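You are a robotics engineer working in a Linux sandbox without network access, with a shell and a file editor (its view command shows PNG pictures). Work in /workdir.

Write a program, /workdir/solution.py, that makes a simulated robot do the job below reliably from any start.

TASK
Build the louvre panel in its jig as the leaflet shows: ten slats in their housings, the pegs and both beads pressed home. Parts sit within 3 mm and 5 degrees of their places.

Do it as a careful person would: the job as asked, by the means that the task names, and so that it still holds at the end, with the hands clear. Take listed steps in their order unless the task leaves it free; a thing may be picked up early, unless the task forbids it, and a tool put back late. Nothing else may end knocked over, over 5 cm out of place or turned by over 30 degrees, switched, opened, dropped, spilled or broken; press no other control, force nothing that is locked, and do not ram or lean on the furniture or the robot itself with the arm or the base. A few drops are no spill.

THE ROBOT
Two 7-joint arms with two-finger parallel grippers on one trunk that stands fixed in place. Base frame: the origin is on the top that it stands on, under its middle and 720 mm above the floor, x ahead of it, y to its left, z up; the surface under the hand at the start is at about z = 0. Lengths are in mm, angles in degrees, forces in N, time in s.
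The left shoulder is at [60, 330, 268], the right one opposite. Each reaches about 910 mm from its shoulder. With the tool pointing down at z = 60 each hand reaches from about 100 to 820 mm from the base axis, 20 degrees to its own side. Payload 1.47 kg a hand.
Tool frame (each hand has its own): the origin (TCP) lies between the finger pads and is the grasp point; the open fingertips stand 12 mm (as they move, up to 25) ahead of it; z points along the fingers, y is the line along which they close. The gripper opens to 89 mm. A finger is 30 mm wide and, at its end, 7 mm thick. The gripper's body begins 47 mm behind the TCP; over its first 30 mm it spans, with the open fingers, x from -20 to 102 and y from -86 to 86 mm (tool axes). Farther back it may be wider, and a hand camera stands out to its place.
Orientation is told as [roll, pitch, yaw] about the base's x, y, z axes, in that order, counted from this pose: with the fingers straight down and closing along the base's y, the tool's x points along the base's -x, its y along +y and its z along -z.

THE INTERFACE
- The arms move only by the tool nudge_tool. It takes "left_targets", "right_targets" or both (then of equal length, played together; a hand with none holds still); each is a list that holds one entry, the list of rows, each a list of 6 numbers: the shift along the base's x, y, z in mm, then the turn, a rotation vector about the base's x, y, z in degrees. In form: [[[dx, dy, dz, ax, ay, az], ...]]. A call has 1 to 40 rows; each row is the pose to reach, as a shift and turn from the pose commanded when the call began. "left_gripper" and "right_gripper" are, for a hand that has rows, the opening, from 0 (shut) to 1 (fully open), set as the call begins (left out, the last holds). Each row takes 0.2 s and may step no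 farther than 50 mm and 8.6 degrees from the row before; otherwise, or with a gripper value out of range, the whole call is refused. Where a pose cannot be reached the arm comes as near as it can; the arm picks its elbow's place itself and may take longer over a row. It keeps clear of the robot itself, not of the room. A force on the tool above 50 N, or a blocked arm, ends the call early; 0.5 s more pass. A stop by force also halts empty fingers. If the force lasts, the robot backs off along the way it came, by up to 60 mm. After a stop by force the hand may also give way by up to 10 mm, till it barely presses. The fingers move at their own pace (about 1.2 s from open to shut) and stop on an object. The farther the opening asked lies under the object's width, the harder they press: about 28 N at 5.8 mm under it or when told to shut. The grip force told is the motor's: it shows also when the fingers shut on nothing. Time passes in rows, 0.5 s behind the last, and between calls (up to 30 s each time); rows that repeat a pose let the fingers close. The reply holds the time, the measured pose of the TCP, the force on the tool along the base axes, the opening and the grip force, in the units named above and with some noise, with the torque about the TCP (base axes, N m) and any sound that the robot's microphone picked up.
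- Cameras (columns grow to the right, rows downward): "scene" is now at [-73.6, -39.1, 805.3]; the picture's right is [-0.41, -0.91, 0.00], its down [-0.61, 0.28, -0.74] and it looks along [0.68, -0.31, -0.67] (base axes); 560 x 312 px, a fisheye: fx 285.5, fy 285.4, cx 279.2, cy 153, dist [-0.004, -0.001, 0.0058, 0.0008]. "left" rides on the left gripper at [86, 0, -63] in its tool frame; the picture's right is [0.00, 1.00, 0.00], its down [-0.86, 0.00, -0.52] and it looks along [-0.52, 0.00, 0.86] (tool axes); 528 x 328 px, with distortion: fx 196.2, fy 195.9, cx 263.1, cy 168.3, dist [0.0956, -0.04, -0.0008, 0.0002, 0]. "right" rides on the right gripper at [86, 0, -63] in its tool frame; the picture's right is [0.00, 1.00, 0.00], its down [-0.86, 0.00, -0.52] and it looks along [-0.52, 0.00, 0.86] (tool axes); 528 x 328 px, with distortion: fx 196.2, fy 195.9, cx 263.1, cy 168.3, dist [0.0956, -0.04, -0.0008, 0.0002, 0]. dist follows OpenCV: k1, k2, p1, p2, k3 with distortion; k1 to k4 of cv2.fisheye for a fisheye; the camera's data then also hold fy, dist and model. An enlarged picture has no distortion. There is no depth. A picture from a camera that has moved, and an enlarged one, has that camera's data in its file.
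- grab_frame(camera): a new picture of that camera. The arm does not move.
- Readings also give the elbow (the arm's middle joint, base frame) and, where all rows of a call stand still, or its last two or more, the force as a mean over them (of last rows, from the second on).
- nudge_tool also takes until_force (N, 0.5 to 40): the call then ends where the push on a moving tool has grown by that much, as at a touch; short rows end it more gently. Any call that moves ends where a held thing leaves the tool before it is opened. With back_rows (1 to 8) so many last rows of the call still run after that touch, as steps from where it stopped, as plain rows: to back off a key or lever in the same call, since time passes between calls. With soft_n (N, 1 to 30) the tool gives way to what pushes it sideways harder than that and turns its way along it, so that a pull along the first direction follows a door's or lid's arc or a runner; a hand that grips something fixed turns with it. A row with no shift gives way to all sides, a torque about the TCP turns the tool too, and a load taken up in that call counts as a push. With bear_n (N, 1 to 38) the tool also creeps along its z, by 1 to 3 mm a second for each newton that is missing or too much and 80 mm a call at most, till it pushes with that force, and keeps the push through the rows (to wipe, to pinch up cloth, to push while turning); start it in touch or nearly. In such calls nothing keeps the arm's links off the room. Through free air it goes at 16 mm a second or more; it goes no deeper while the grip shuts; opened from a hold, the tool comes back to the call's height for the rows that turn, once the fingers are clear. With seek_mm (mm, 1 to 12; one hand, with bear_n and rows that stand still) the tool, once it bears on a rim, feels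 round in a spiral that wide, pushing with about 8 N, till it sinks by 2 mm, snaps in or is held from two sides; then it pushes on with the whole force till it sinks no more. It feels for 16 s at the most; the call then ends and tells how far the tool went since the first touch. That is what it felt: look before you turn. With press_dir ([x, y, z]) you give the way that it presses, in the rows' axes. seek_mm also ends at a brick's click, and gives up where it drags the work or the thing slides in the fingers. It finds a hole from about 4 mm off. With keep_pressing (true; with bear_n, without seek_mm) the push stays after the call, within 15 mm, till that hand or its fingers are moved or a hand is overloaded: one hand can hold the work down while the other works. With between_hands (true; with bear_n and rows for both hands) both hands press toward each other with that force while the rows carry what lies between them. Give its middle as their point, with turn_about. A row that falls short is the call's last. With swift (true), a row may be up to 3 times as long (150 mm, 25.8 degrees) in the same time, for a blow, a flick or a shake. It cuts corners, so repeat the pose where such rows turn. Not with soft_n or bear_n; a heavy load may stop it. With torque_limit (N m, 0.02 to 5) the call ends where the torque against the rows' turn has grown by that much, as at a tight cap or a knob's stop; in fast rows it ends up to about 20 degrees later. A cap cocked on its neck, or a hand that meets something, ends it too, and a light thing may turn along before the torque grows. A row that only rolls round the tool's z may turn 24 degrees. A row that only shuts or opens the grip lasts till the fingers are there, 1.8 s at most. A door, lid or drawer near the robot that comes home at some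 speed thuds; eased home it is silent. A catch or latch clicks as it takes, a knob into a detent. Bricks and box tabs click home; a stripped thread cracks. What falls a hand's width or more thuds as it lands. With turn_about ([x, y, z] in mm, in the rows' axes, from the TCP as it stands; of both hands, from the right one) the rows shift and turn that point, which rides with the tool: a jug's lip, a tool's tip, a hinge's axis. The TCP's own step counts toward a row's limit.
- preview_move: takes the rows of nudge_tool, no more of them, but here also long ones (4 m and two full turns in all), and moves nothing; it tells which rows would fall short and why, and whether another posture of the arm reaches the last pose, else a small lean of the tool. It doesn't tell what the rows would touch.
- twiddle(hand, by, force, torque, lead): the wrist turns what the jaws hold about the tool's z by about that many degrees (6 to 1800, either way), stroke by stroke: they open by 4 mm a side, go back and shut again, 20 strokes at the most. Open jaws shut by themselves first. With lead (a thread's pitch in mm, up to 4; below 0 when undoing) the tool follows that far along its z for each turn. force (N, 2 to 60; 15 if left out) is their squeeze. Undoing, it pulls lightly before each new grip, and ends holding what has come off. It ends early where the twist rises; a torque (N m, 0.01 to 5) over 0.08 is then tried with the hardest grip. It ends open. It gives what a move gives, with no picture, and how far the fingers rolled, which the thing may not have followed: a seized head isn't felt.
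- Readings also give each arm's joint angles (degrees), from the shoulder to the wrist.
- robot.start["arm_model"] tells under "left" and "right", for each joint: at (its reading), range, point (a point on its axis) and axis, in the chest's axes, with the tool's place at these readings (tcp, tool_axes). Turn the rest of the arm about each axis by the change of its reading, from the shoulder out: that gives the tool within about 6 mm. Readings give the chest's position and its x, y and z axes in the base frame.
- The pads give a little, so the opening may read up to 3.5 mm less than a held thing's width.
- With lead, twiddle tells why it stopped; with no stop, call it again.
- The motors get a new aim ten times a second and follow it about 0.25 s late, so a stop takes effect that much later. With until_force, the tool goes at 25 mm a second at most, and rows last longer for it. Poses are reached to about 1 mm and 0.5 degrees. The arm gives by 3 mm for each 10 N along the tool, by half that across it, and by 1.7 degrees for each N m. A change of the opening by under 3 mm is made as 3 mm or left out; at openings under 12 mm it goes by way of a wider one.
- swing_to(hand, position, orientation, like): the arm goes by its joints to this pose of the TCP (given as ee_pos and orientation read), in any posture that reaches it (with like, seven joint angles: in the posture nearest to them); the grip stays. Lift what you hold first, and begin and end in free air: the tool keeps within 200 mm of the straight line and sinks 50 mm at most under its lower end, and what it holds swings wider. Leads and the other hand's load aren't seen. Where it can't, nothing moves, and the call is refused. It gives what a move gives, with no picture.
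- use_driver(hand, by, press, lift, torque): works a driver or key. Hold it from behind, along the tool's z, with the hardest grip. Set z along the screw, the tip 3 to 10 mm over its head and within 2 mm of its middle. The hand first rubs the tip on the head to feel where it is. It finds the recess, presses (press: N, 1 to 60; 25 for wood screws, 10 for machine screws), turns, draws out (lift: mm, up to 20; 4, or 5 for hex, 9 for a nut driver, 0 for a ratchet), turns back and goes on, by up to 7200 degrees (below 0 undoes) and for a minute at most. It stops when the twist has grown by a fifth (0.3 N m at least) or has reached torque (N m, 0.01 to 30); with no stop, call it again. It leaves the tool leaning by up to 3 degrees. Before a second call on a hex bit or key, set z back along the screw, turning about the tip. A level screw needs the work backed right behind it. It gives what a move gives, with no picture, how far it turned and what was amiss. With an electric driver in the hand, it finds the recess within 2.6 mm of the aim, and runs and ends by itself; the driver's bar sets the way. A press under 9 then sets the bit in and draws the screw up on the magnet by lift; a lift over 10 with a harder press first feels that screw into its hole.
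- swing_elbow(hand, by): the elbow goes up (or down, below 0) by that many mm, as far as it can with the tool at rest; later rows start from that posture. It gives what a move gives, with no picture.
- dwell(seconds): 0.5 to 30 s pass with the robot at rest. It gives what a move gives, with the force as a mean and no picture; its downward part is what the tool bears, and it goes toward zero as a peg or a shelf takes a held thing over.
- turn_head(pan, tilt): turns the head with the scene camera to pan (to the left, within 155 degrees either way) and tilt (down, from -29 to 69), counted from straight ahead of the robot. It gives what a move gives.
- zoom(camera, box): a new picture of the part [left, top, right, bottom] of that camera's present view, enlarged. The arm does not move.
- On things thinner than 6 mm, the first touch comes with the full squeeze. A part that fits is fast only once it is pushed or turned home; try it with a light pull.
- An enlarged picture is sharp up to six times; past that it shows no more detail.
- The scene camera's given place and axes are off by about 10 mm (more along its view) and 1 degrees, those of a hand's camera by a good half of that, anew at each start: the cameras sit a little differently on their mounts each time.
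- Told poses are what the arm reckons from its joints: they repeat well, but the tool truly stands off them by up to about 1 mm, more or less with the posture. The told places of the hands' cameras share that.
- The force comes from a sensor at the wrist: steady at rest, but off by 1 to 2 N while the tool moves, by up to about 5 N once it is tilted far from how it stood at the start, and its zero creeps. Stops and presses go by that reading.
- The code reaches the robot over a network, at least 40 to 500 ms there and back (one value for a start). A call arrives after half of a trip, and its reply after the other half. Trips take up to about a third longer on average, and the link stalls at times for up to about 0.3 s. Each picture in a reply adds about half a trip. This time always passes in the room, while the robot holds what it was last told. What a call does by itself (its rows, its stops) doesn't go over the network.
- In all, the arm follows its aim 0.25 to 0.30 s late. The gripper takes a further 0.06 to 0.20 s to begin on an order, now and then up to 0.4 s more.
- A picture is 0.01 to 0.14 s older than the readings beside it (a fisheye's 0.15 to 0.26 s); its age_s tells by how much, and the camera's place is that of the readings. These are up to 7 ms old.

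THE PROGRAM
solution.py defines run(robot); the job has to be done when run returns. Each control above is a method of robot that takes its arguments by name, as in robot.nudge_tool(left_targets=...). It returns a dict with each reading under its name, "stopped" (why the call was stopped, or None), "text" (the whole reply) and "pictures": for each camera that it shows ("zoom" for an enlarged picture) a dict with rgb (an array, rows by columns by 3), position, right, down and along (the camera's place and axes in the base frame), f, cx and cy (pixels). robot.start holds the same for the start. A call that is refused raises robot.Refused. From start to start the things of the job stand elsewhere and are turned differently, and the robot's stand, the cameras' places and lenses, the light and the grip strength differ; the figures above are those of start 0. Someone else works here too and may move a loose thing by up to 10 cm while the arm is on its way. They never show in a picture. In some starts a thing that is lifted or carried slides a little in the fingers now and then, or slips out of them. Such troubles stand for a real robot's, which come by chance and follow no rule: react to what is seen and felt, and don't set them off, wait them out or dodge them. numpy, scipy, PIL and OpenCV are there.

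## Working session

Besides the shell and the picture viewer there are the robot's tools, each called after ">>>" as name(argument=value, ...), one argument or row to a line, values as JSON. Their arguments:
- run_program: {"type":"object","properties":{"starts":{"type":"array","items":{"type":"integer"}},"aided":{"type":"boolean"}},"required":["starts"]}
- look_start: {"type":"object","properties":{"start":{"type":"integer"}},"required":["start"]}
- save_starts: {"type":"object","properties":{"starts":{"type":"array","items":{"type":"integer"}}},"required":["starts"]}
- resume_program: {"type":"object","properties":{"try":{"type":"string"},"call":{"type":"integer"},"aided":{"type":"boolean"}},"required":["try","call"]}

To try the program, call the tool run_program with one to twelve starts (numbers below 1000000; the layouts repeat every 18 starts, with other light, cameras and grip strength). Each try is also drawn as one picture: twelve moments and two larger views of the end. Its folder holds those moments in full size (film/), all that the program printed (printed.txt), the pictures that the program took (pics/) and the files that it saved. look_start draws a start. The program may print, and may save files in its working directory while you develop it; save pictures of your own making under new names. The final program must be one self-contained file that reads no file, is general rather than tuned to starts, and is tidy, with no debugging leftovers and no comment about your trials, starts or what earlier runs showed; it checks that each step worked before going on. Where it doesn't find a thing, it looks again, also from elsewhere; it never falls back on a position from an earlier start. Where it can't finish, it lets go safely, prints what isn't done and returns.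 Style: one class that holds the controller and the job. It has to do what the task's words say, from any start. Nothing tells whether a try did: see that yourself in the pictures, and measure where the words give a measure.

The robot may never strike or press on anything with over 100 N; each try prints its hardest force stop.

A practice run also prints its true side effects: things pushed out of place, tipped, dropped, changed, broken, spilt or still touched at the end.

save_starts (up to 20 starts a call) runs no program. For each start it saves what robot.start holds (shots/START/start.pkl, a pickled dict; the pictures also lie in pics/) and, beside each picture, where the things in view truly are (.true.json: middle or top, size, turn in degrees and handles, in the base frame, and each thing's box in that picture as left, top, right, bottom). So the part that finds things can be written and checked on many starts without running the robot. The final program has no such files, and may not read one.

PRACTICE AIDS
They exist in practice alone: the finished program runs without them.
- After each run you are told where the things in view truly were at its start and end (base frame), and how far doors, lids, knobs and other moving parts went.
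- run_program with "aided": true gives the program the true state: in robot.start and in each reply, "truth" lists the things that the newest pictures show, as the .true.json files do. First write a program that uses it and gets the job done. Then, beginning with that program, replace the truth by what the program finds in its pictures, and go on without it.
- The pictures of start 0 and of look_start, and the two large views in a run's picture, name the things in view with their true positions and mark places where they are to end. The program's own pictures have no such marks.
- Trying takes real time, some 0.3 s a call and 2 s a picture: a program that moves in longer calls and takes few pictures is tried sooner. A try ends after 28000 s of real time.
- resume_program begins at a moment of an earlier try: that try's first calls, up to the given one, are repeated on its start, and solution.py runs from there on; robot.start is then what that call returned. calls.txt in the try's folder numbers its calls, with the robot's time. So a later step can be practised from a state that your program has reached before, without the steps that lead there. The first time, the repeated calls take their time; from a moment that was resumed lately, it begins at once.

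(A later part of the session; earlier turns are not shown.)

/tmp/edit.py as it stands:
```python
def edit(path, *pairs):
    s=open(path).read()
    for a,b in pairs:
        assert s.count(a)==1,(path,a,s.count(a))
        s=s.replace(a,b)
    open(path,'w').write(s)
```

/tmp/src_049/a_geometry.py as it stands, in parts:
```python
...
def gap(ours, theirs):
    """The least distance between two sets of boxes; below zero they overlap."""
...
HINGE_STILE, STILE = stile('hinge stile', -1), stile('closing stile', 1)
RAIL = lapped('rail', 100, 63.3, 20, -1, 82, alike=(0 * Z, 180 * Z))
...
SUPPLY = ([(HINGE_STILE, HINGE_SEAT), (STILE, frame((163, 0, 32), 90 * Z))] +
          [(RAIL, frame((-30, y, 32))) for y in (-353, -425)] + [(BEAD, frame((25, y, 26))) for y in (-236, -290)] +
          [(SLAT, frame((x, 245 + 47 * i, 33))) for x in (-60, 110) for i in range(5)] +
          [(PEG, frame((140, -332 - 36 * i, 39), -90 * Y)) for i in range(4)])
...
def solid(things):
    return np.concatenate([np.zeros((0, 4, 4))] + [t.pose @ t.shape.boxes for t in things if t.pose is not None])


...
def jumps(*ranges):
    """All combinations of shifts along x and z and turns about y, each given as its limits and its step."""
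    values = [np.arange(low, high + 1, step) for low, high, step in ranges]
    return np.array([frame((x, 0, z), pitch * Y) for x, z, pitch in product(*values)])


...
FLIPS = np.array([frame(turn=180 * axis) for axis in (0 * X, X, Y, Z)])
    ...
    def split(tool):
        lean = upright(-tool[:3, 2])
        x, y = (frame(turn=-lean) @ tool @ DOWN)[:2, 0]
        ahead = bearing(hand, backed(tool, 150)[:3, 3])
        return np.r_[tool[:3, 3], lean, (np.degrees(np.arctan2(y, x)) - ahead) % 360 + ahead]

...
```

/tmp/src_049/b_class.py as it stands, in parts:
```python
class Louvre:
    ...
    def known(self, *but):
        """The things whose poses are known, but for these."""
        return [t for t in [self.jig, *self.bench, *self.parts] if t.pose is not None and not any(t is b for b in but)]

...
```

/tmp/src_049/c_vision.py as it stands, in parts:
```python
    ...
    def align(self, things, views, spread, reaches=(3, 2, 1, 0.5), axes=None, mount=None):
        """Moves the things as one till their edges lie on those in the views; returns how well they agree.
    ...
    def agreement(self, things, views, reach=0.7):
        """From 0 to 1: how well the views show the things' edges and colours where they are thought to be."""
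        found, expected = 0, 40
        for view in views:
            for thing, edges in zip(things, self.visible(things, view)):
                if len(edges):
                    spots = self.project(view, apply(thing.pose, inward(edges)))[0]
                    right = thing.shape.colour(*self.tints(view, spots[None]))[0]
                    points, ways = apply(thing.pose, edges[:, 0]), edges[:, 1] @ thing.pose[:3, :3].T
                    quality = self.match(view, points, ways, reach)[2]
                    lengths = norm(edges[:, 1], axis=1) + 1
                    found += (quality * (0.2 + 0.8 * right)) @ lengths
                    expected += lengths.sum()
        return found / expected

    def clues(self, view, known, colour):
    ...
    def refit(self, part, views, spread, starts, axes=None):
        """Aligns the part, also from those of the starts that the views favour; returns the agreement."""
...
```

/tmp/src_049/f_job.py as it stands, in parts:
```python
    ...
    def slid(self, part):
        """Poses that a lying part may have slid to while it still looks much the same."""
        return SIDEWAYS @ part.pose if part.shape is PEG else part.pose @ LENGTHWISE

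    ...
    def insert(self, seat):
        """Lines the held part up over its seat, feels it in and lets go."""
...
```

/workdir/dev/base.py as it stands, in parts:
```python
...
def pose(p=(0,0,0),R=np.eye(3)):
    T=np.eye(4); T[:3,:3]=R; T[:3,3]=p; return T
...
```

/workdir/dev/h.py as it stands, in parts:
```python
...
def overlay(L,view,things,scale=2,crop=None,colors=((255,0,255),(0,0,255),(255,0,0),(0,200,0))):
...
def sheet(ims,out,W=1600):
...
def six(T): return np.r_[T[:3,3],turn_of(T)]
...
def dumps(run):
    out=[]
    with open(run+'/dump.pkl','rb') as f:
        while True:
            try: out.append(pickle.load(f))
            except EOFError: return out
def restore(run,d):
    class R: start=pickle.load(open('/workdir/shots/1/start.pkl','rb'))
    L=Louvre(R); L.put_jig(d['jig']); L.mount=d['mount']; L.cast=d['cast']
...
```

```bash
cd /workdir; sed -n '/> fill bead 2/,$p' runs/049_start77/log.txt | sed 's/T \[[^]]*\]//; s/J \[[^]]*\]//; s/; the comm.*row.s l//' | cut -c1-190 | head -70
```

```text
> fill bead 2 t=1607
 > pick right grip [  0.    0.   26.1   0.    0.  180. ] w26 o44 of bead@[ 523.3 -415.3   25.3   -0.1   -0.1   -0.3] t=1607
  refit 0.83 last 0.83 bead@[ 523.3 -415.7   25.3   -0.1   -0.2   -0.3] err [ 1.3  1.3 -0.7] yaw -180.0 tilt 0 #891
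  refit 0.86 last 0.83 bead@[ 523.4 -415.7   25.3   -0.1   -0.2   -0.3] err [ 1.4  1.3 -0.7] yaw -180.0 tilt 0 #893
  . #895 r {'until_force': 4} [523.5, -415.9, 51.5] F [0.4, 0.1, -1.0]  w 43.5   
  . #896 r  [523.5, -415.8, 51.6] F [0.3, 0.1, -0.6]  w 25.9   
   refit 0.74 last 0.73 bead@[ 522.7 -415.4   77.3   -0.2    0.5   -0.5] err [0.7 0.6 1.3] yaw 180.0 tilt 0 #899
   held [   0.    -0.6   26.3    0.    -0.1 -180. ]
 > insert bead 2 t=1620
   refit 0.69 last 0.67 bead@[ 421.5 -122.6   88.7   -0.7    0.5   89.4] err [ 0.5  2.4 -0.3] yaw -90.0 tilt 0 #903
   held [  -0.    -0.3   26.3   -0.    -0.  -179.7]
  frame 0.61 [498.63, -125.47, -0.57]
   refit 0.72 last 0.70 bead@[ 421.7 -122.7   68.4   -0.7    0.4   89.4] err [ 0.7  3.3 -0.6] yaw -90.0 tilt 0 #906
   held [  -0.    -0.1   26.3   -0.    -0.  -179.7]
  frame 0.63 [498.71, -125.54, -0.6]
  . #908 r {'until_force': 5} [421.9, -124.6, 83.4] F [0.1, -0.1, -0.8]  w 25.9  row 8 (right hand): TOUCHi 
  . #909 r {'bear_n': 10, 'seek_mm': 4} [420.7, -126.3, 79.9] F [1.0, 0.1, -0.8]  w 25.9  row 11 (right hand): it sank and bears again, or is held from two side ['the right tool went since t
 > press bead@[ 421.8 -124.7   53.6   -0.1   -0.1   89.4] bead 2 36 t=1646
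  . #912 r  [421.9, -124.5, 124.0] F [0.3, -0.1, -1.2]  w 0.0   
  . #914 r {'until_force': 3} [422.1, -124.4, 89.3] F [0.2, -0.1, -0.6]  w 0.0  row 9 (right hand): TOUCHi 
 > find bead@None t=1656
  search 0.68 bead@[ 422.5 -125.    60.6  127.4  125.1    5. ] err [1.5 2.  5.6] yaw -91.0 tilt 2 2.6s
  refit 0.64 last 0.68 bead@[ 422.4 -125.4   61.2 -128.4 -126.    -3.6] err [1.4 1.6 6.2] yaw -91.0 tilt 2 #927
 > pick left grip [ 0.   0.  26.1  0.   0.   0. ] w26 o44 of bead@[ 422.5 -125.2   53.9   -0.    -2.7   88.9] t=1681
  refit 0.69 last 0.69 bead@[ 421.6 -125.2   53.9   -0.1   -2.7   88.9] err [ 0.6  1.8 -1.1] yaw -91.0 tilt 2 #930
  refit 0.69 last 0.66 bead@[ 421.4 -125.2   53.9   -0.1   -2.7   88.9] err [ 0.4  1.8 -1.1] yaw -91.0 tilt 2 #932
  . #934 l {'until_force': 4} [420.4, -126.0, 80.3] F [0.2, 0.4, 0.2]  w 44.0   
  . #935 l  [420.6, -126.0, 80.5] F [0.7, -0.4, 0.6]  w 25.9   
   refit 0.66 last 0.63 bead@[ 420.8 -124.2  105.7   -0.6   -2.1   88.7] err [-0.2  1.8  0.7] yaw -91.0 tilt 2 #938
   held [ 0.  -0.4 26.6 -0.   0.   0.2]
 > insert bead 2 t=1702
   refit 0.64 last 0.65 bead@[ 421.8 -123.4   90.2   -0.2    0.5   89.6] err [-0.2  2.6  1.2] yaw -90.0 tilt 1 #942
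   held [-0.  -0.2 26.6 -0.   0.   0.2]
  frame 0.65 [496.75, -125.21, -0.27]
   refit 0.67 last 0.65 bead@[ 419.9 -124.4   69.3   -0.1    0.4   89.7] err [-0.1  1.6  0.3] yaw -90.0 tilt 1 #945
   held [ 0.  -0.2 26.6 -0.   0.   0.1]
  frame 0.62 [496.59, -125.48, -0.3]
  . #947 l {'until_force': 5} [420.0, -124.9, 77.1] F [-0.4, 0.8, 0.7]  w 25.9  row 10 (left hand): TOUCHi 
 > press bead@[ 419.7 -125.1   50.5   -0.1   -0.1   89.7] bead 2 36 t=1715
  . #950 l  [420.2, -125.2, 124.9] F [0.2, 0.5, -0.3]  w 0.0   
  . #952 l {'until_force': 3} [419.4, -125.4, 84.8] F [0.1, 0.5, 0.8]  w 0.0  row 11 (left hand): TOUCHi 
  . #953 l {'bear_n': 36} [419.7, -126.4, 83.4] F [-0.7, 1.1, 36.6]  w 0.0   ['heard: snap']
  . #954 l {'bear_n': 4} [417.3, -123.1, 83.7] F [1.8, -2.0, 4.3]  w 0.0   
> fill bead 1 t=1730
> fill bead 2 t=1730
END t=1735 calls 956 cpu 177
```

```bash
cd /workdir/dev; cat > r1.py <<'EOF'
from h import *
run=sys.argv[1]; D=dumps(run); ims=[]
for c in map(int,sys.argv[2:]):
    d=next(d for d in D if d['call']==c and d['name']=='refit'); L,p,vs=restore(run,d); p.pose=d['pose']
    L.refit(p,vs,(3,)*6,L.slid(p)); base=p.pose
    print(c,[ (t['centre'],t['yaw'],t['tilt']) for t in d['truth'] if 'closing' in t['name']],len(vs))
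    for i,f in enumerate(FLIPS):
        p.pose=base@f; s=L.align([p],vs,(0.5,)*6,(1.5,.7)); print('  ',i,'%.3f'%s,six(p.pose),[round(L.agreement([p],[v]),2) for v in vs],'gap %.1f'%gap(solid([p]),solid(L.known(p))))
    p.pose=base
    if c==int(sys.argv[2]):
        for v in vs: ims+= [overlay(L,v,[p],1.1,25)]
        for v in vs: ims+= [v.image.clip(0,255).astype(np.uint8)[::1,::1]]
sheet(ims,'/workdir/pics/v1.png',1500)
EOF
python3 r1.py ../runs/049_start69 81 140 202
```

```text
Traceback (most recent call last):
  File "/workdir/dev/r1.py", line 4, in <module>
    d=next(d for d in D if d['call']==c and d['name']=='refit'); L,p,vs=restore(run,d); p.pose=d['pose']
                                                                        ~~~~~~~^^^^^^^
  File "/workdir/dev/h.py", line 50, in restore
    L=Louvre(R); L.put_jig(d['jig']); L.mount=d['mount']; L.cast=d['cast']
  File "/tmp/lv.py", line 487, in __init__
    self.troubles = RuntimeError, ValueError, robot.Refused
                                              ^^^^^^^^^^^^^
AttributeError: type object 'R' has no attribute 'Refused'
```

View /workdir/pics/v1.png

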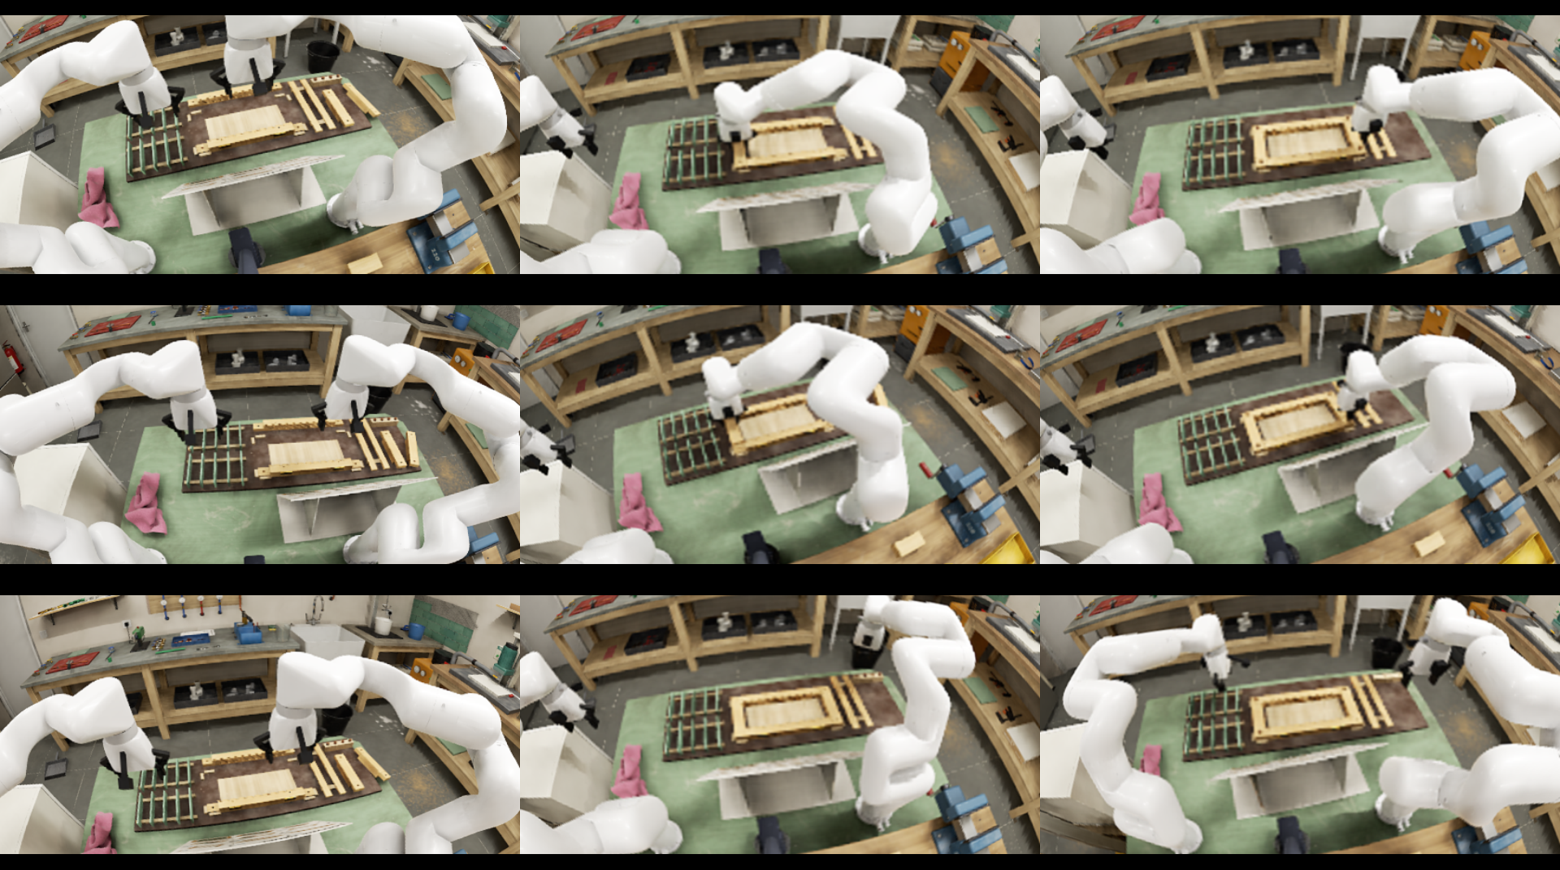

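```bash
cd /workdir/dev; sed -i "s/class R: start=pickle.load/class R: Refused=KeyError; start=pickle.load/" h.py; python3 r1.py ../runs/049_start69 81 140 202
```

```text
81 [([650.0, -112.0, 32.0], -88.0, 0)] 3
   0 0.700 [ 649.06  -96.     31.38  128.24 -124.14   -2.98] [np.float64(0.61), np.float64(0.55), np.float64(0.83)] gap -2.2
   1 0.443 [648.99 -97.74  31.91  -1.11   1.93 -88.24] [np.float64(0.48), np.float64(0.37), np.float64(0.51)] gap -2.5
   2 0.495 [649.11 -95.94  31.56   2.14   1.89  91.83] [np.float64(0.36), np.float64(0.36), np.float64(0.65)] gap -1.9
   3 0.569 [ 649.04  -95.54   31.74 -123.84 -127.97    2.18] [np.float64(0.53), np.float64(0.43), np.float64(0.8)] gap -2.0
140 [([557.0, -107.0, 36.0], 90.0, 180)] 3
   0 0.618 [ 558.16 -107.05   36.07 -127.15 -126.64    0.16] [np.float64(0.55), np.float64(0.56), np.float64(0.76)] gap 0.3
   1 0.488 [ 557.92 -106.96   36.02    0.77    0.9    89.82] [np.float64(0.45), np.float64(0.39), np.float64(0.58)] gap -7.9
   2 0.363 [ 557.82 -106.21   36.23   -0.39    0.53  -90.25] [np.float64(0.36), np.float64(0.29), np.float64(0.47)] gap -7.0
   3 0.731 [ 557.96 -106.72   36.07  126.68 -127.14   -1.19] [np.float64(0.69), np.float64(0.68), np.float64(0.77)] gap 0.6
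202 [([657.0, -127.0, 32.0], -90.0, 0)] 3
   0 0.603 [ 657.08 -125.86   31.96   -1.07    1.09  -90.33] [np.float64(0.56), np.float64(0.56), np.float64(0.7)] gap -0.5
   1 0.612 [ 657.15 -125.93   32.06  126.04 -126.66   -1.7 ] [np.float64(0.63), np.float64(0.52), np.float64(0.69)] gap -0.9
   2 0.516 [ 657.3  -126.09   32.05 -127.   -126.38    1.65] [np.float64(0.52), np.float64(0.42), np.float64(0.69)] gap -0.8
   3 0.487 [ 657.39 -125.85   32.03    1.18    1.22   89.7 ] [np.float64(0.41), np.float64(0.51), np.float64(0.51)] gap -0.5
```

View /workdir/pics/v1.png

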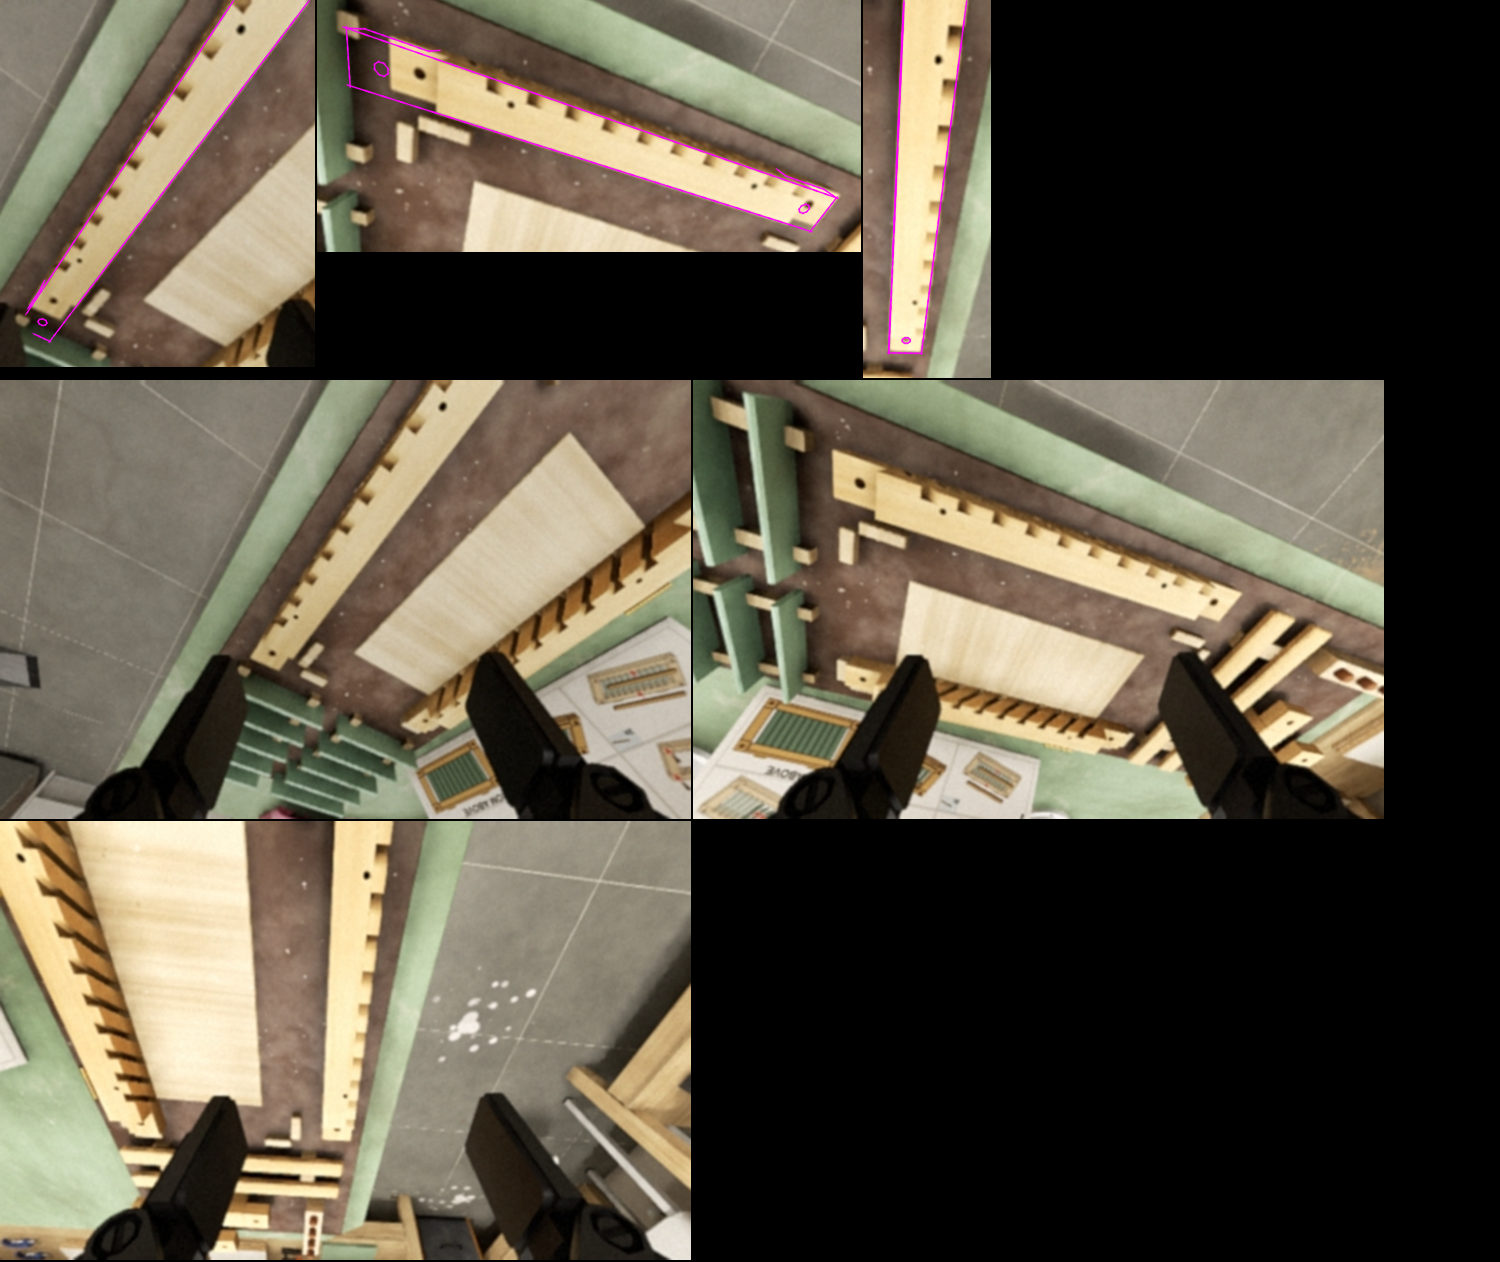

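```bash
cd /workdir; python3 - <<'EOF'
import sys; sys.path.insert(0,'dev')
from edit import edit
edit('src/c_vision.py',
('''        """From 0 to 1: how well the views show the things' edges and colours where they are thought to be."""
        found, expected = 0, 40
''','''        """From 0 to 1: how well the views show the things' edges and colours where they are thought to be."""
        found, expected = self.evidence(things, views, reach)
        return found / expected

    def evidence(self, things, views, reach=0.7):
        """How much of the things' edges the views show, and how much they should show."""
        found, expected = 0, 40
'''),
("""                    expected += lengths.sum()
        return found / expected
""","""                    expected += lengths.sum()
        return found, expected
"""))
EOF
cd dev; cat > r2.py <<'EOF'
from h import *
from multiprocessing import Pool
def cases(run):
    out=[]
    try: D=dumps(run)
    except Exception: return out
    prev=None; n=0
    for d in D:
        form=SUPPLY[d['part']][0]
        if d['name']=='refit' and prev is not None and prev['name']=='search' and form in (STILE,RAIL) and d['truth'] and len(d['views'])>=2 and n<6:
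            ts=[t for t in d['truth'] if ('closing' if form is STILE else 'rail') in t['name'] and norm(np.array(t['centre'])-d['pose'][:3,3])<45]
            if ts:
                try: L,p,vs=restore(run,d)
                except Exception: continue
                n+=1; t=ts[0]; p.pose=d['pose']; L.refit(p,vs,(3,)*6,L.slid(p)); base=p.pose; rows=[]
                for f in FLIPS[:4//len(form.alike)]:
                    for mode in (0,1):
                        p.pose=base@f
                        if mode: L.refit(p,vs,(1,)*6,p.pose@jumps((-28,28,4),(0,0,1),(0,0,1)))
                        else: L.align([p],vs,(0.5,)*6,(1.5,.7))
                        fo,ex=L.evidence([p],vs); tilt=np.degrees(np.arccos(p.pose[2,2].clip(-1,1))); yaw=np.degrees(np.arctan2(p.pose[1,0],p.pose[0,0]))
                        ok=abs(tilt-t['tilt'])<30 and (form is RAIL or abs((yaw-t['yaw']+180)%360-180)<30)
                        rows.append((mode,fo,ex,ok,gap(solid([p]),solid(L.known(p)))<-8,norm(p.pose[:3,3]-t['centre'])))
                out.append((run.split('/')[-1],d['call'],form.name,t['tilt'],rows))
        prev=d
    return out
if __name__=='__main__':
    with Pool(2) as P: R=sum(P.map(cases,[r for r in sorted(glob.glob('/workdir/runs/0[34]*')) if os.path.exists(r+'/dump.pkl') and r.split('/')[-1][:3] not in ('042','040','041')],1),[])
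    pickle.dump(R,open('/tmp/flips.pkl','wb')); print(len(R))
EOF
time OMP_NUM_THREADS=1 OPENBLAS_NUM_THREADS=1 timeout 560 python3 r2.py
```

```text
90
real	1m6.719s
user	2m9.983s
sys	0m0.553s
```

```bash
cd /workdir; ls; cat build.sh; wc -l src/*.py; cat dev/r2.py; grep -n "def " src/c_vision.py
```

```text
build.sh
dev
pics
runs
shots
solution.py
src
start0
#!/bin/bash
# build.sh [extra dev files...]
cd /workdir; cat src/[a-y]_*.py "$@" > solution.py; python3 -c "import solution" && wc -l solution.py; rm -rf __pycache__
  475 src/a_geometry.py
   42 src/b_class.py
  319 src/c_vision.py
  140 src/d_motion.py
   77 src/e_plan.py
  560 src/f_job.py
 1613 total
from h import *
from multiprocessing import Pool
def cases(run):
    out=[]
    try: D=dumps(run)
    except Exception: return out
    prev=None; n=0
    for d in D:
        form=SUPPLY[d['part']][0]
        if d['name']=='refit' and prev is not None and prev['name']=='search' and form in (STILE,RAIL) and d['truth'] and len(d['views'])>=2 and n<6:
            ts=[t for t in d['truth'] if ('closing' if form is STILE else 'rail') in t['name'] and norm(np.array(t['centre'])-d['pose'][:3,3])<45]
            if ts:
                try: L,p,vs=restore(run,d)
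                except Exception: continue
                n+=1; t=ts[0]; p.pose=d['pose']; L.refit(p,vs,(3,)*6,L.slid(p)); base=p.pose; rows=[]
                for f in FLIPS[:4//len(form.alike)]:
                    for mode in (0,1):
                        p.pose=base@f
                        if mode: L.refit(p,vs,(1,)*6,p.pose@jumps((-28,28,4),(0,0,1),(0,0,1)))
                        else: L.align([p],vs,(0.5,)*6,(1.5,.7))
                        fo,ex=L.evidence([p],vs); tilt=np.degrees(np.arccos(p.pose[2,2].clip(-1,1))); yaw=np.degrees(np.arctan2(p.pose[1,0],p.pose[0,0]))
                        ok=abs(tilt-t['tilt'])<30 and (form is RAIL or abs((yaw-t['yaw']+180)%360-180)<30)
                        rows.append((mode,fo,ex,ok,gap(solid([p]),solid(L.known(p)))<-8,norm(p.pose[:3,3]-t['centre'])))
                out.append((run.split('/')[-1],d['call'],form.name,t['tilt'],rows))
        prev=d
    return out
if __name__=='__main__':
    with Pool(2) as P: R=sum(P.map(cases,[r for r in sorted(glob.glob('/workdir/runs/0[34]*')) if os.path.exists(r+'/dump.pkl') and r.split('/')[-1][:3] not in ('042','040','041')],1),[])
    pickle.dump(R,open('/tmp/flips.pkl','wb')); print(len(R))
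3:    def see(self, hand, *points):
16:    def see_from_head(self, point):
26:    def make_view(self, camera, picture):
42:    def camera(self, view):
45:    def project(self, view, points):
52:    def rays(self, view, spots):
55:    def tints(self, view, spots):
61:    def visible(self, things, view):
74:    def match(self, view, points, ways, reach):
95:    def align(self, things, views, spread, reaches=(3, 2, 1, 0.5), axes=None, mount=None):
126:    def agreement(self, things, views, reach=0.7):
131:    def evidence(self, things, views, reach=0.7):
146:    def clues(self, view, known, colour):
169:        def draw(strokes, slack, value, width):
181:    def support(self, clue, points, ways):
188:    def lines(self, form, clue, clues, region):
208:    def heads(self, clues, region, known):
223:    def rank(self, form, poses, clues, count):
237:    def search(self, thing, views, region, hints=(), phantoms=()):
265:    def refit(self, part, views, spread, starts, axes=None):
276:    def tell_apart(self, part, views):
288:    def level_out(self, part, views):
299:    def pins_seen(self, bead, views):
312:    def balance(self, views):
```

```bash
cd /workdir; cat src/c_vision.py
```

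```text
    # Seeing

    def see(self, hand, *points):
        """A view from the hand's camera, and an enlarged one of each point that it shows."""
        picture = self.call('grab_frame', camera=hand)['pictures'][hand]
        views = [self.make_view(hand, picture)]
        size = np.array(picture['rgb'].shape[1::-1])
        for spot, inside in (self.project(views[0], point) for point in points):
            if inside:
                middle = (inv(views[0].lens) @ [*spot, 1])[:2] * picture['f'] + (picture['cx'], picture['cy'])
                corner = np.clip(middle - size / 7, 0, size * 5 / 7)
                enlarged = self.call('zoom', camera=hand, box=np.r_[corner, corner + size * 2 / 7].tolist())
                views.append(self.make_view(hand, enlarged['pictures']['zoom']))
        return views

    def see_from_head(self, point):
        """An enlarged view of the point from the head's camera."""
        wide = self.overview
        way = unit(point - wide['position']) @ np.c_[wide['right'], wide['down'], wide['along']]
        middle = unit(way[:2]) * np.arccos(way[2].clip(-1, 1)) * wide['f'] + (wide['cx'], wide['cy'])
        size = np.array(wide['rgb'].shape[1::-1])
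        corner = np.clip(middle - 64, 0, size - 128)
        enlarged = self.call('zoom', camera='scene', box=np.r_[corner, corner + 128].tolist())
        return [self.make_view('scene', enlarged['pictures']['zoom'])]

    def make_view(self, camera, picture):
        """A picture without distortion, with what is needed to project into it."""
        lens = np.array([[picture['f'], 0, picture['cx'] - 0.5],
                         [0, picture.get('fy', picture['f']), picture['cy'] - 0.5], [0, 0, 1]])
        image = np.asarray(picture['rgb'], np.float32)
        if np.any(picture.get('dist', 0)):
            finer = np.diag([1.4, 1.4, 1]) @ lens - [[0, 0, 0.09 * lens[0, 2]], [0, 0, 0.06 * lens[1, 2]], [0, 0, 0]]
            size = (int(image.shape[1] * 1.31), int(image.shape[0] * 1.34))
            maps = cv2.initUndistortRectifyMap(lens, np.array(picture['dist'], float), None, finer, size, cv2.CV_32FC1)
            image, lens = cv2.remap(image, *maps, cv2.INTER_CUBIC, borderMode=cv2.BORDER_REPLICATE), finer
        told = frame(picture['position'])
        told[:3, :3] = Rotation.from_matrix(np.c_[picture['right'], picture['down'], picture['along']]).as_matrix()
        hands = grown(np.concatenate([self.hand_boxes(hand)[:-1 if hand == camera else None] for hand in OTHER]), 2)
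        return Record(camera=camera, image=cv2.GaussianBlur(image, (0, 0), 0.7), lens=lens, told=told, gripper=hands,
                      segments=None)

    def camera(self, view):
        return view.told @ self.mount[view.camera]

    def project(self, view, points):
        """Pixels of the points, and whether each lies in the picture."""
        local = apply(inv(self.camera(view)), points) @ view.lens.T
        spots = local[..., :2] / np.maximum(local[..., 2:], 1)
        limits = np.array(view.image.shape[1::-1]) - 5
        return spots, (local[..., 2] > 20) & (spots > 4).all(-1) & (spots < limits).all(-1)

    def rays(self, view, spots):
        return np.insert(spots, 2, 1, axis=-1) @ (self.camera(view)[:3, :3] @ inv(view.lens)).T

    def tints(self, view, spots):
        """How much redder than green, how much greener than blue and how bright the picture is at these spots."""
        colours = sample(view.image, spots).clip(0)
        red, yellow = np.moveaxis(-np.diff(np.log(colours + 3)) - self.cast[view.camera], -1, 0)
        return np.array([red, yellow, colours[..., 1]])

    def visible(self, things, view):
        """For each thing, the edge samples that the view should show."""
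        eye = self.camera(view)[:3, 3]
        boxes = np.concatenate([view.gripper, grown(solid(self.known(*things) + things), -0.4)])
        shown = []
        for thing in things:
            edges = thing.shape.edges
            points = apply(thing.pose, edges[:, 0])
            keep = facing(edges, apply(inv(thing.pose), eye)) & self.project(view, points)[1]
            keep[keep] = first_hit(boxes, points[keep], eye) == 1
            shown.append(edges[keep])
        return shown

    def match(self, view, points, ways, reach):
        """For each edge sample: the way across it, how far off the picture's edge is, its quality, a pixel's size."""
        across = unit(np.cross(points - self.camera(view)[:3, 3], ways))
        spots = self.project(view, points)[0]
        slope = self.project(view, points + across)[0] - spots
        pixel = 1 / np.maximum(norm(slope, axis=1, keepdims=True), 1e-3)
        spread = np.maximum(reach, pixel)
        steps = np.linspace(-2.5, 2.5, 21)
        half = np.maximum(spread / 4, pixel)
        rise = 0
        for side in SIDES:
            distances = steps * spread + side * half
            rise += side * sample(view.image, spots[:, None] + slope[:, None] * distances[..., None])
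        contrast = norm(rise @ VIVID, axis=2)
        left, mid, right = contrast[:, :-2], contrast[:, 1:-1], contrast[:, 2:]
        offset = steps[1:-1] + 0.125 * (right - left) / np.maximum(2 * mid - left - right, 1e-3)
        strength = mid ** 2 / (mid ** 2 + (12 + 16 * reach) ** 2)
        quality = np.where((mid >= left) & (mid > right), strength * np.exp(-offset ** 2 / 2), 0)
        best = np.arange(len(points)), quality.argmax(1)
        return across, offset[best].clip(-3, 3) * spread[:, 0], quality[best], pixel[:, 0]

    def align(self, things, views, spread, reaches=(3, 2, 1, 0.5), axes=None, mount=None):
        """Moves the things as one till their edges lie on those in the views; returns how well they agree.

        spread is how far they may be off along and about the axes; with mount, that hand's camera is fitted too.
        """
        axes = frame(things[0].pose[:3, 3]) if axes is None else axes
        stiffness = np.maximum([*spread, *([6] * 3 + [0.7] * 3 if mount else [0] * 6)], 1e-4) ** -2.0
        total = np.zeros(12)
        for reach in reaches:
            shown = [self.visible(things, view) for view in views]
            for _ in range(3):
                rows, misses, weights = [np.zeros((0, 12))], [[]], [[]]
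                for view, edges in zip(views, shown):
                    points = np.concatenate([apply(t.pose, e[:, 0]) for t, e in zip(things, edges)])
                    ways = np.concatenate([e[:, 1] @ t.pose[:3, :3].T for t, e in zip(things, edges)])
                    if len(points):
                        across, miss, quality, pixel = self.match(view, points, ways, reach)
                        rows.append(np.c_[levers(axes, points, across), -levers(self.camera(view), points, across)])
                        misses.append(miss)
                        weights.append(quality / (pixel ** 2 + 0.5 + reach ** 2 / 4))
                rows, misses, weights = map(np.concatenate, (rows, misses, weights))
                step = np.linalg.solve((rows.T * weights) @ rows + np.diag(stiffness),
                                       (rows.T * weights) @ misses - stiffness * total)
                total += step
                change = axes @ frame(step[:3], step[3:6]) @ inv(axes)
                for thing in things:
                    thing.pose = change @ thing.pose
                if mount:
                    self.mount[mount] = self.mount[mount] @ frame(step[6:9], step[9:])
        return self.agreement(things, views)

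    def agreement(self, things, views, reach=0.7):
        """From 0 to 1: how well the views show the things' edges and colours where they are thought to be."""
        found, expected = self.evidence(things, views, reach)
        return found / expected

    def evidence(self, things, views, reach=0.7):
        """How much of the things' edges the views show, and how much they should show."""
        found, expected = 0, 40
        for view in views:
            for thing, edges in zip(things, self.visible(things, view)):
                if len(edges):
                    spots = self.project(view, apply(thing.pose, inward(edges)))[0]
                    right = thing.shape.colour(*self.tints(view, spots[None]))[0]
                    points, ways = apply(thing.pose, edges[:, 0]), edges[:, 1] @ thing.pose[:3, :3].T
                    quality = self.match(view, points, ways, reach)[2]
                    lengths = norm(edges[:, 1], axis=1) + 1
                    found += (quality * (0.2 + 0.8 * right)) @ lengths
                    expected += lengths.sum()
        return found, expected

    def clues(self, view, known, colour):
        """What a view shows of things that aren't known yet.

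        That is its straight edges as pairs of rays, the nearness to them for eight directions, where it has the
        colour and where the fingers aren't in the way.
        """
        if view.segments is None:
            planes = view.image.mean(2), 128 + 2.5 * (view.image[..., 0] - view.image[..., 1])
            found = [cv2.createLineSegmentDetector().detect(plane.clip(0, 255).astype(np.uint8))[0] for plane in planes]
            found = [np.zeros((0, 1, 4))] + [segments for segments in found if segments is not None]
            view.segments = np.concatenate(found).reshape(-1, 2, 2)
        camera, size = self.camera(view), view.image.shape[:2]
        grid = np.moveaxis(np.indices(size)[::-1], 0, -1)
        coarse = self.rays(view, grid[3::6, 3::6])
        clear = first_hit(view.gripper, camera[:3, 3] + 400 * coarse.reshape(-1, 3), camera[:3, 3]) == 1
        clear = cv2.resize(clear.reshape(coarse.shape[:2]).astype(np.float32), size[::-1]) > 0.9
        tinted = (colour(*self.tints(view, grid)) & clear).astype(np.float32)
        starts, ways = view.segments[:, :1], np.diff(view.segments, axis=1)
        beside = [starts + ways * [[0.2], [0.5], [0.8]] + 2.5 * side * unit(ways)[..., ::-1] * [1, -1]
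                  for side in SIDES]
        segments = view.segments[np.any([sample(tinted, spots).sum(1) > 1.5 for spots in beside], 0)]
        blank = np.ones((8, *size), np.uint8)

        def draw(strokes, slack, value, width):
            for (a, b), layers in zip(strokes.round().astype(int), heading(strokes[:, 1] - strokes[:, 0], slack).T):
                for layer in set(layers):
                    cv2.line(blank[layer], a, b, value, width)

        draw(segments, 0.4, 0, 1)
        for thing, edges in zip(known, self.visible(known, view)):
            draw(self.project(view, apply(thing.pose, edges[:, :1] + edges[:, 1:2] * [[-0.6], [0.6]]))[0], 0.9, 1, 4)
        distances = np.array([cv2.distanceTransform(layer, cv2.DIST_L2, 3).clip(0, 20) for layer in blank])
        return Record(view=view, rays=self.rays(view, segments), near=np.exp(-distances ** 2 / 12), clear=clear,
                      tinted=cv2.dilate(tinted, np.ones((3, 3))))

    def support(self, clue, points, ways):
        """For edge samples: how near they lie to a clue's edge of their direction, and whether they are in view."""
        spots, inside = self.project(clue.view, points)
        layer = heading(self.project(clue.view, points + unit(ways))[0] - spots)[0]
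        column, row = np.moveaxis((spots * inside[..., None] + 0.5).astype(int), -1, 0)
        return clue.near[layer, row, column], inside & clue.clear[row, column]

    def lines(self, form, clue, clues, region):
        """Lines in space that could be the shape's long edges: one view's edges, lifted to where others see them."""
        eye, rays = self.camera(clue.view)[:3, 3], clue.rays[(clue.rays[..., 2] < -0.2).all(1)]
        levels = np.array(list(product(np.arange(3, 90, 6), repeat=2)))
        ends = eye + rays[:, None] * ((levels - eye[2]) / rays[:, None, :, 2])[..., None]
        ways = ends[:, :, 1] - ends[:, :, 0]
        lengths, rise = norm(ways, axis=2) / form.half.max() / 2, abs(unit(ways)[..., 2])
        able = (lengths > 0.25) & (lengths < 1.15) & (rise < 0.7) & (abs(apply(inv(region), ends)) < 1).all((2, 3))
        points = ends[able][:, :1] + ways[able][:, None] * np.linspace(0.1, 0.9, 5)[:, None]
        scores = np.where(able, 0.5 - 0.3 * rise, -9)
        for other in clues:
            value, inside = self.support(other, points, ways[able][:, None])
            if other is clue:
                scores[able] += 9 * (value.mean(1).clip(0, 0.6) - 0.6)
            else:
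                scores[able] += ((value - 0.4) * inside).mean(1)
        best = np.arange(len(rays))[:, None], np.argsort(-scores, 1)[:, :3]
        worth = (scores[best].clip(-1, 1) * lengths[best]).ravel()
        return ends[best].reshape(-1, 2, 3)[np.argsort(-worth)[:min(60, (worth > 0).sum())]]

    def heads(self, clues, region, known):
        """Poses at the points in space that could be a peg's head, as the views agree on its colour there."""
        ranges = [np.arange(-1, 1, 4 / half) for half in norm(region[:3, :3], axis=0)]
        points = apply(region, np.stack(np.meshgrid(*ranges), -1).reshape(-1, 3))
        votes = np.zeros(len(points))
        for clue in clues:
            spots, inside = self.project(clue.view, points)
            column, row = (spots[inside] + 0.5).astype(int).T
            votes[inside] += (cv2.GaussianBlur(clue.tinted, (0, 0), 3)[row, column] - 0.25) * clue.clear[row, column]
        taken, heads = [apply(t.pose, x * X) for t in known if t.shape is PEG for x in (-15, -5, 5, 15)], []
        for point in points[np.argsort(-votes)[:5000]]:
            if len(heads) < 40 and all(norm(point - other) > 8 for other in taken + heads):
                heads.append(point)
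        return np.array([frame(point) for point in heads])

    def rank(self, form, poses, clues, count):
        """The poses in the order of their support, judged by about that many edge samples."""
        run = np.cumsum(norm(form.edges[:, 1], axis=1))
        edges = form.edges[np.unique(np.searchsorted(run, np.linspace(0, run[-1], count)))]
        scores = np.zeros(len(poses))
        for clue, first in product(clues, range(0, len(poses), 4000)):
            turns, places = poses[first:first + 4000, :3, :3], poses[first:first + 4000, None, :3, 3]
            points, ways, inner = (v @ turns.transpose(0, 2, 1) for v in (edges[:, 0], edges[:, 1], inward(edges)))
            value, inside = self.support(clue, points + places, ways)
            value = value + sample(clue.tinted, self.project(clue.view, inner + places)[0]) - 1.1
            eyes = ((self.camera(clue.view)[:3, 3] - places) @ turns)[:, 0]
            scores[first:first + 4000] += (value * inside * facing(edges, eyes)).sum(1)
        return poses[np.argsort(-scores)]

    def search(self, thing, views, region, hints=(), phantoms=()):
        """Looks for the thing at the hints and in the region, but not at the phantoms; returns the best agreement."""
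        form, thing.pose = thing.shape, None
        if not views:
            return 0
        known = self.known()
        clues = [self.clues(view, known, form.colour) for view in views]
        if form is PEG:
            poses = self.heads(clues, region, known)
        else:
            poses = along(np.concatenate([self.lines(form, clue, clues, region) for clue in clues]))
        poses = (poses[:, None] @ form.leads).reshape(-1, 4, 4)
        poses = self.rank(form, self.rank(form, poses, clues, 24)[:2000], clues, 150)
        world, tried, results = solid(known), [], [(0, None)]
        for pose in [*hints, *poses[:600]]:
            crowd = [other for other in tried if norm(other[:3, 3] - pose[:3, 3]) < form.half.max() / 2]
            if len(tried) == 16 + len(hints) or len(crowd) == 6 or among(form, pose, crowd, 6, 12):
                continue
            if any(pose is hint for hint in hints) or gap(pose @ form.boxes, world) > -8:
                tried.append(pose)
                thing.pose = pose
                score = self.align([thing], views, [8] * 6, (3, 1.5, 0.7))
                rests = not known or -3 < gap(solid([thing]), world) < 5 or among(form, thing.pose, hints, 7, 8)
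                if rests and not among(form, thing.pose, phantoms, 8, 20):
                    results.append((score, thing.pose))
        score, thing.pose = max(results, key=lambda result: result[0])
        return score

    def refit(self, part, views, spread, starts, axes=None):
        """Aligns the part, also from those of the starts that the views favour; returns the agreement."""
        results = [(self.align([part], views, spread, axes=axes) + 0.05, part.pose)]
        promises = []
        for part.pose in starts:
            promises.append(self.agreement([part], views, 1.5))
        for part.pose in starts[np.argsort(promises)[-3:]]:
            results.append((self.align([part], views, spread, (2, 1, 0.5), axes), part.pose))
        part.pose = max(results, key=lambda result: result[0])[1]
        return self.agreement([part], views)

    def tell_apart(self, part, views):
        """Settles which way round a frame member or a bead lies, as its outline is much the same each way."""
        form = part.shape
        if form is STILE or form is RAIL or form is BEAD:
            results, world, middle = [], solid(self.known(part)), frame((0, 0, 4 if form is BEAD else 0))
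            for part.pose in part.pose @ middle @ FLIPS[:4 // len(form.alike)] @ inv(middle):
                score = self.align([part], views, (0.5,) * 6, (1.5, 0.7))
                odds = self.pins_seen(part, views) / 5 if form is BEAD else -float(gap(solid([part]), world) < -8)
                results.append((score + odds, part.pose))
            part.pose = max(results, key=lambda result: result[0])[1]
            self.level_out(part, views)

    def level_out(self, part, views):
        """Takes a bar to lie on a face unless it is clearly rolled, as wood on wood may show only one edge."""
        rolled, level = part.pose, along(apply(part.pose, [[0 * X, X]]))[0]
        roll, score = turn_of(inv(level) @ rolled)[0], self.agreement([part], views)
        face = 90 * round(roll / 90)
        if 3 < abs(roll - face) < 20:
            starts = level @ [frame((0, y, z), face * X) for y, z in product((0, -3, 3), (0, -8, -4, 4))]
            part.pose = starts[0]
            if self.refit(part, views, (2, 2, 2, 0, 0.5, 0.5), starts, level) < score - 0.12:
                part.pose = rolled

    def pins_seen(self, bead, views):
        """How much more often than not the views show a bead's dark pins, where these would be in plain sight."""
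        votes = 0
        for view, x in product(views, (-100, 100)):
            eye = self.camera(view)[:3, 3]
            points = apply(bead.pose, [(x + dx, y, -4) for dx in range(-18, 19) for y in range(-4, 5)])
            spots, inside = self.project(view, points)
            turned_to_it = unit(points[0] - eye) @ bead.pose[:3, 2] > 0.4
            if turned_to_it and inside.all() and first_hit(view.gripper, points, eye).min() == 1:
                red, _, level = self.tints(view, spots[None])
                votes += 1 if ((red > 0.28) & (level < 0.6 * np.median(level))).any() else -1
        return votes

    def balance(self, views):
        """Takes the cameras' colour cast from the bare board beside the packer."""
        points = apply(self.jig.pose, [(x, y, 15) for x in (72, 90) for y in range(-130, 131, 20)])
        tints = []
        for view in views:
            spots, inside = self.project(view, points)
            tints.append(self.tints(view, spots[None])[:2, 0, inside])
        self.cast[views[0].camera] += np.clip(np.median(np.hstack(tints), axis=1) - (0.19, 0.15), -0.1, 0.1)
```

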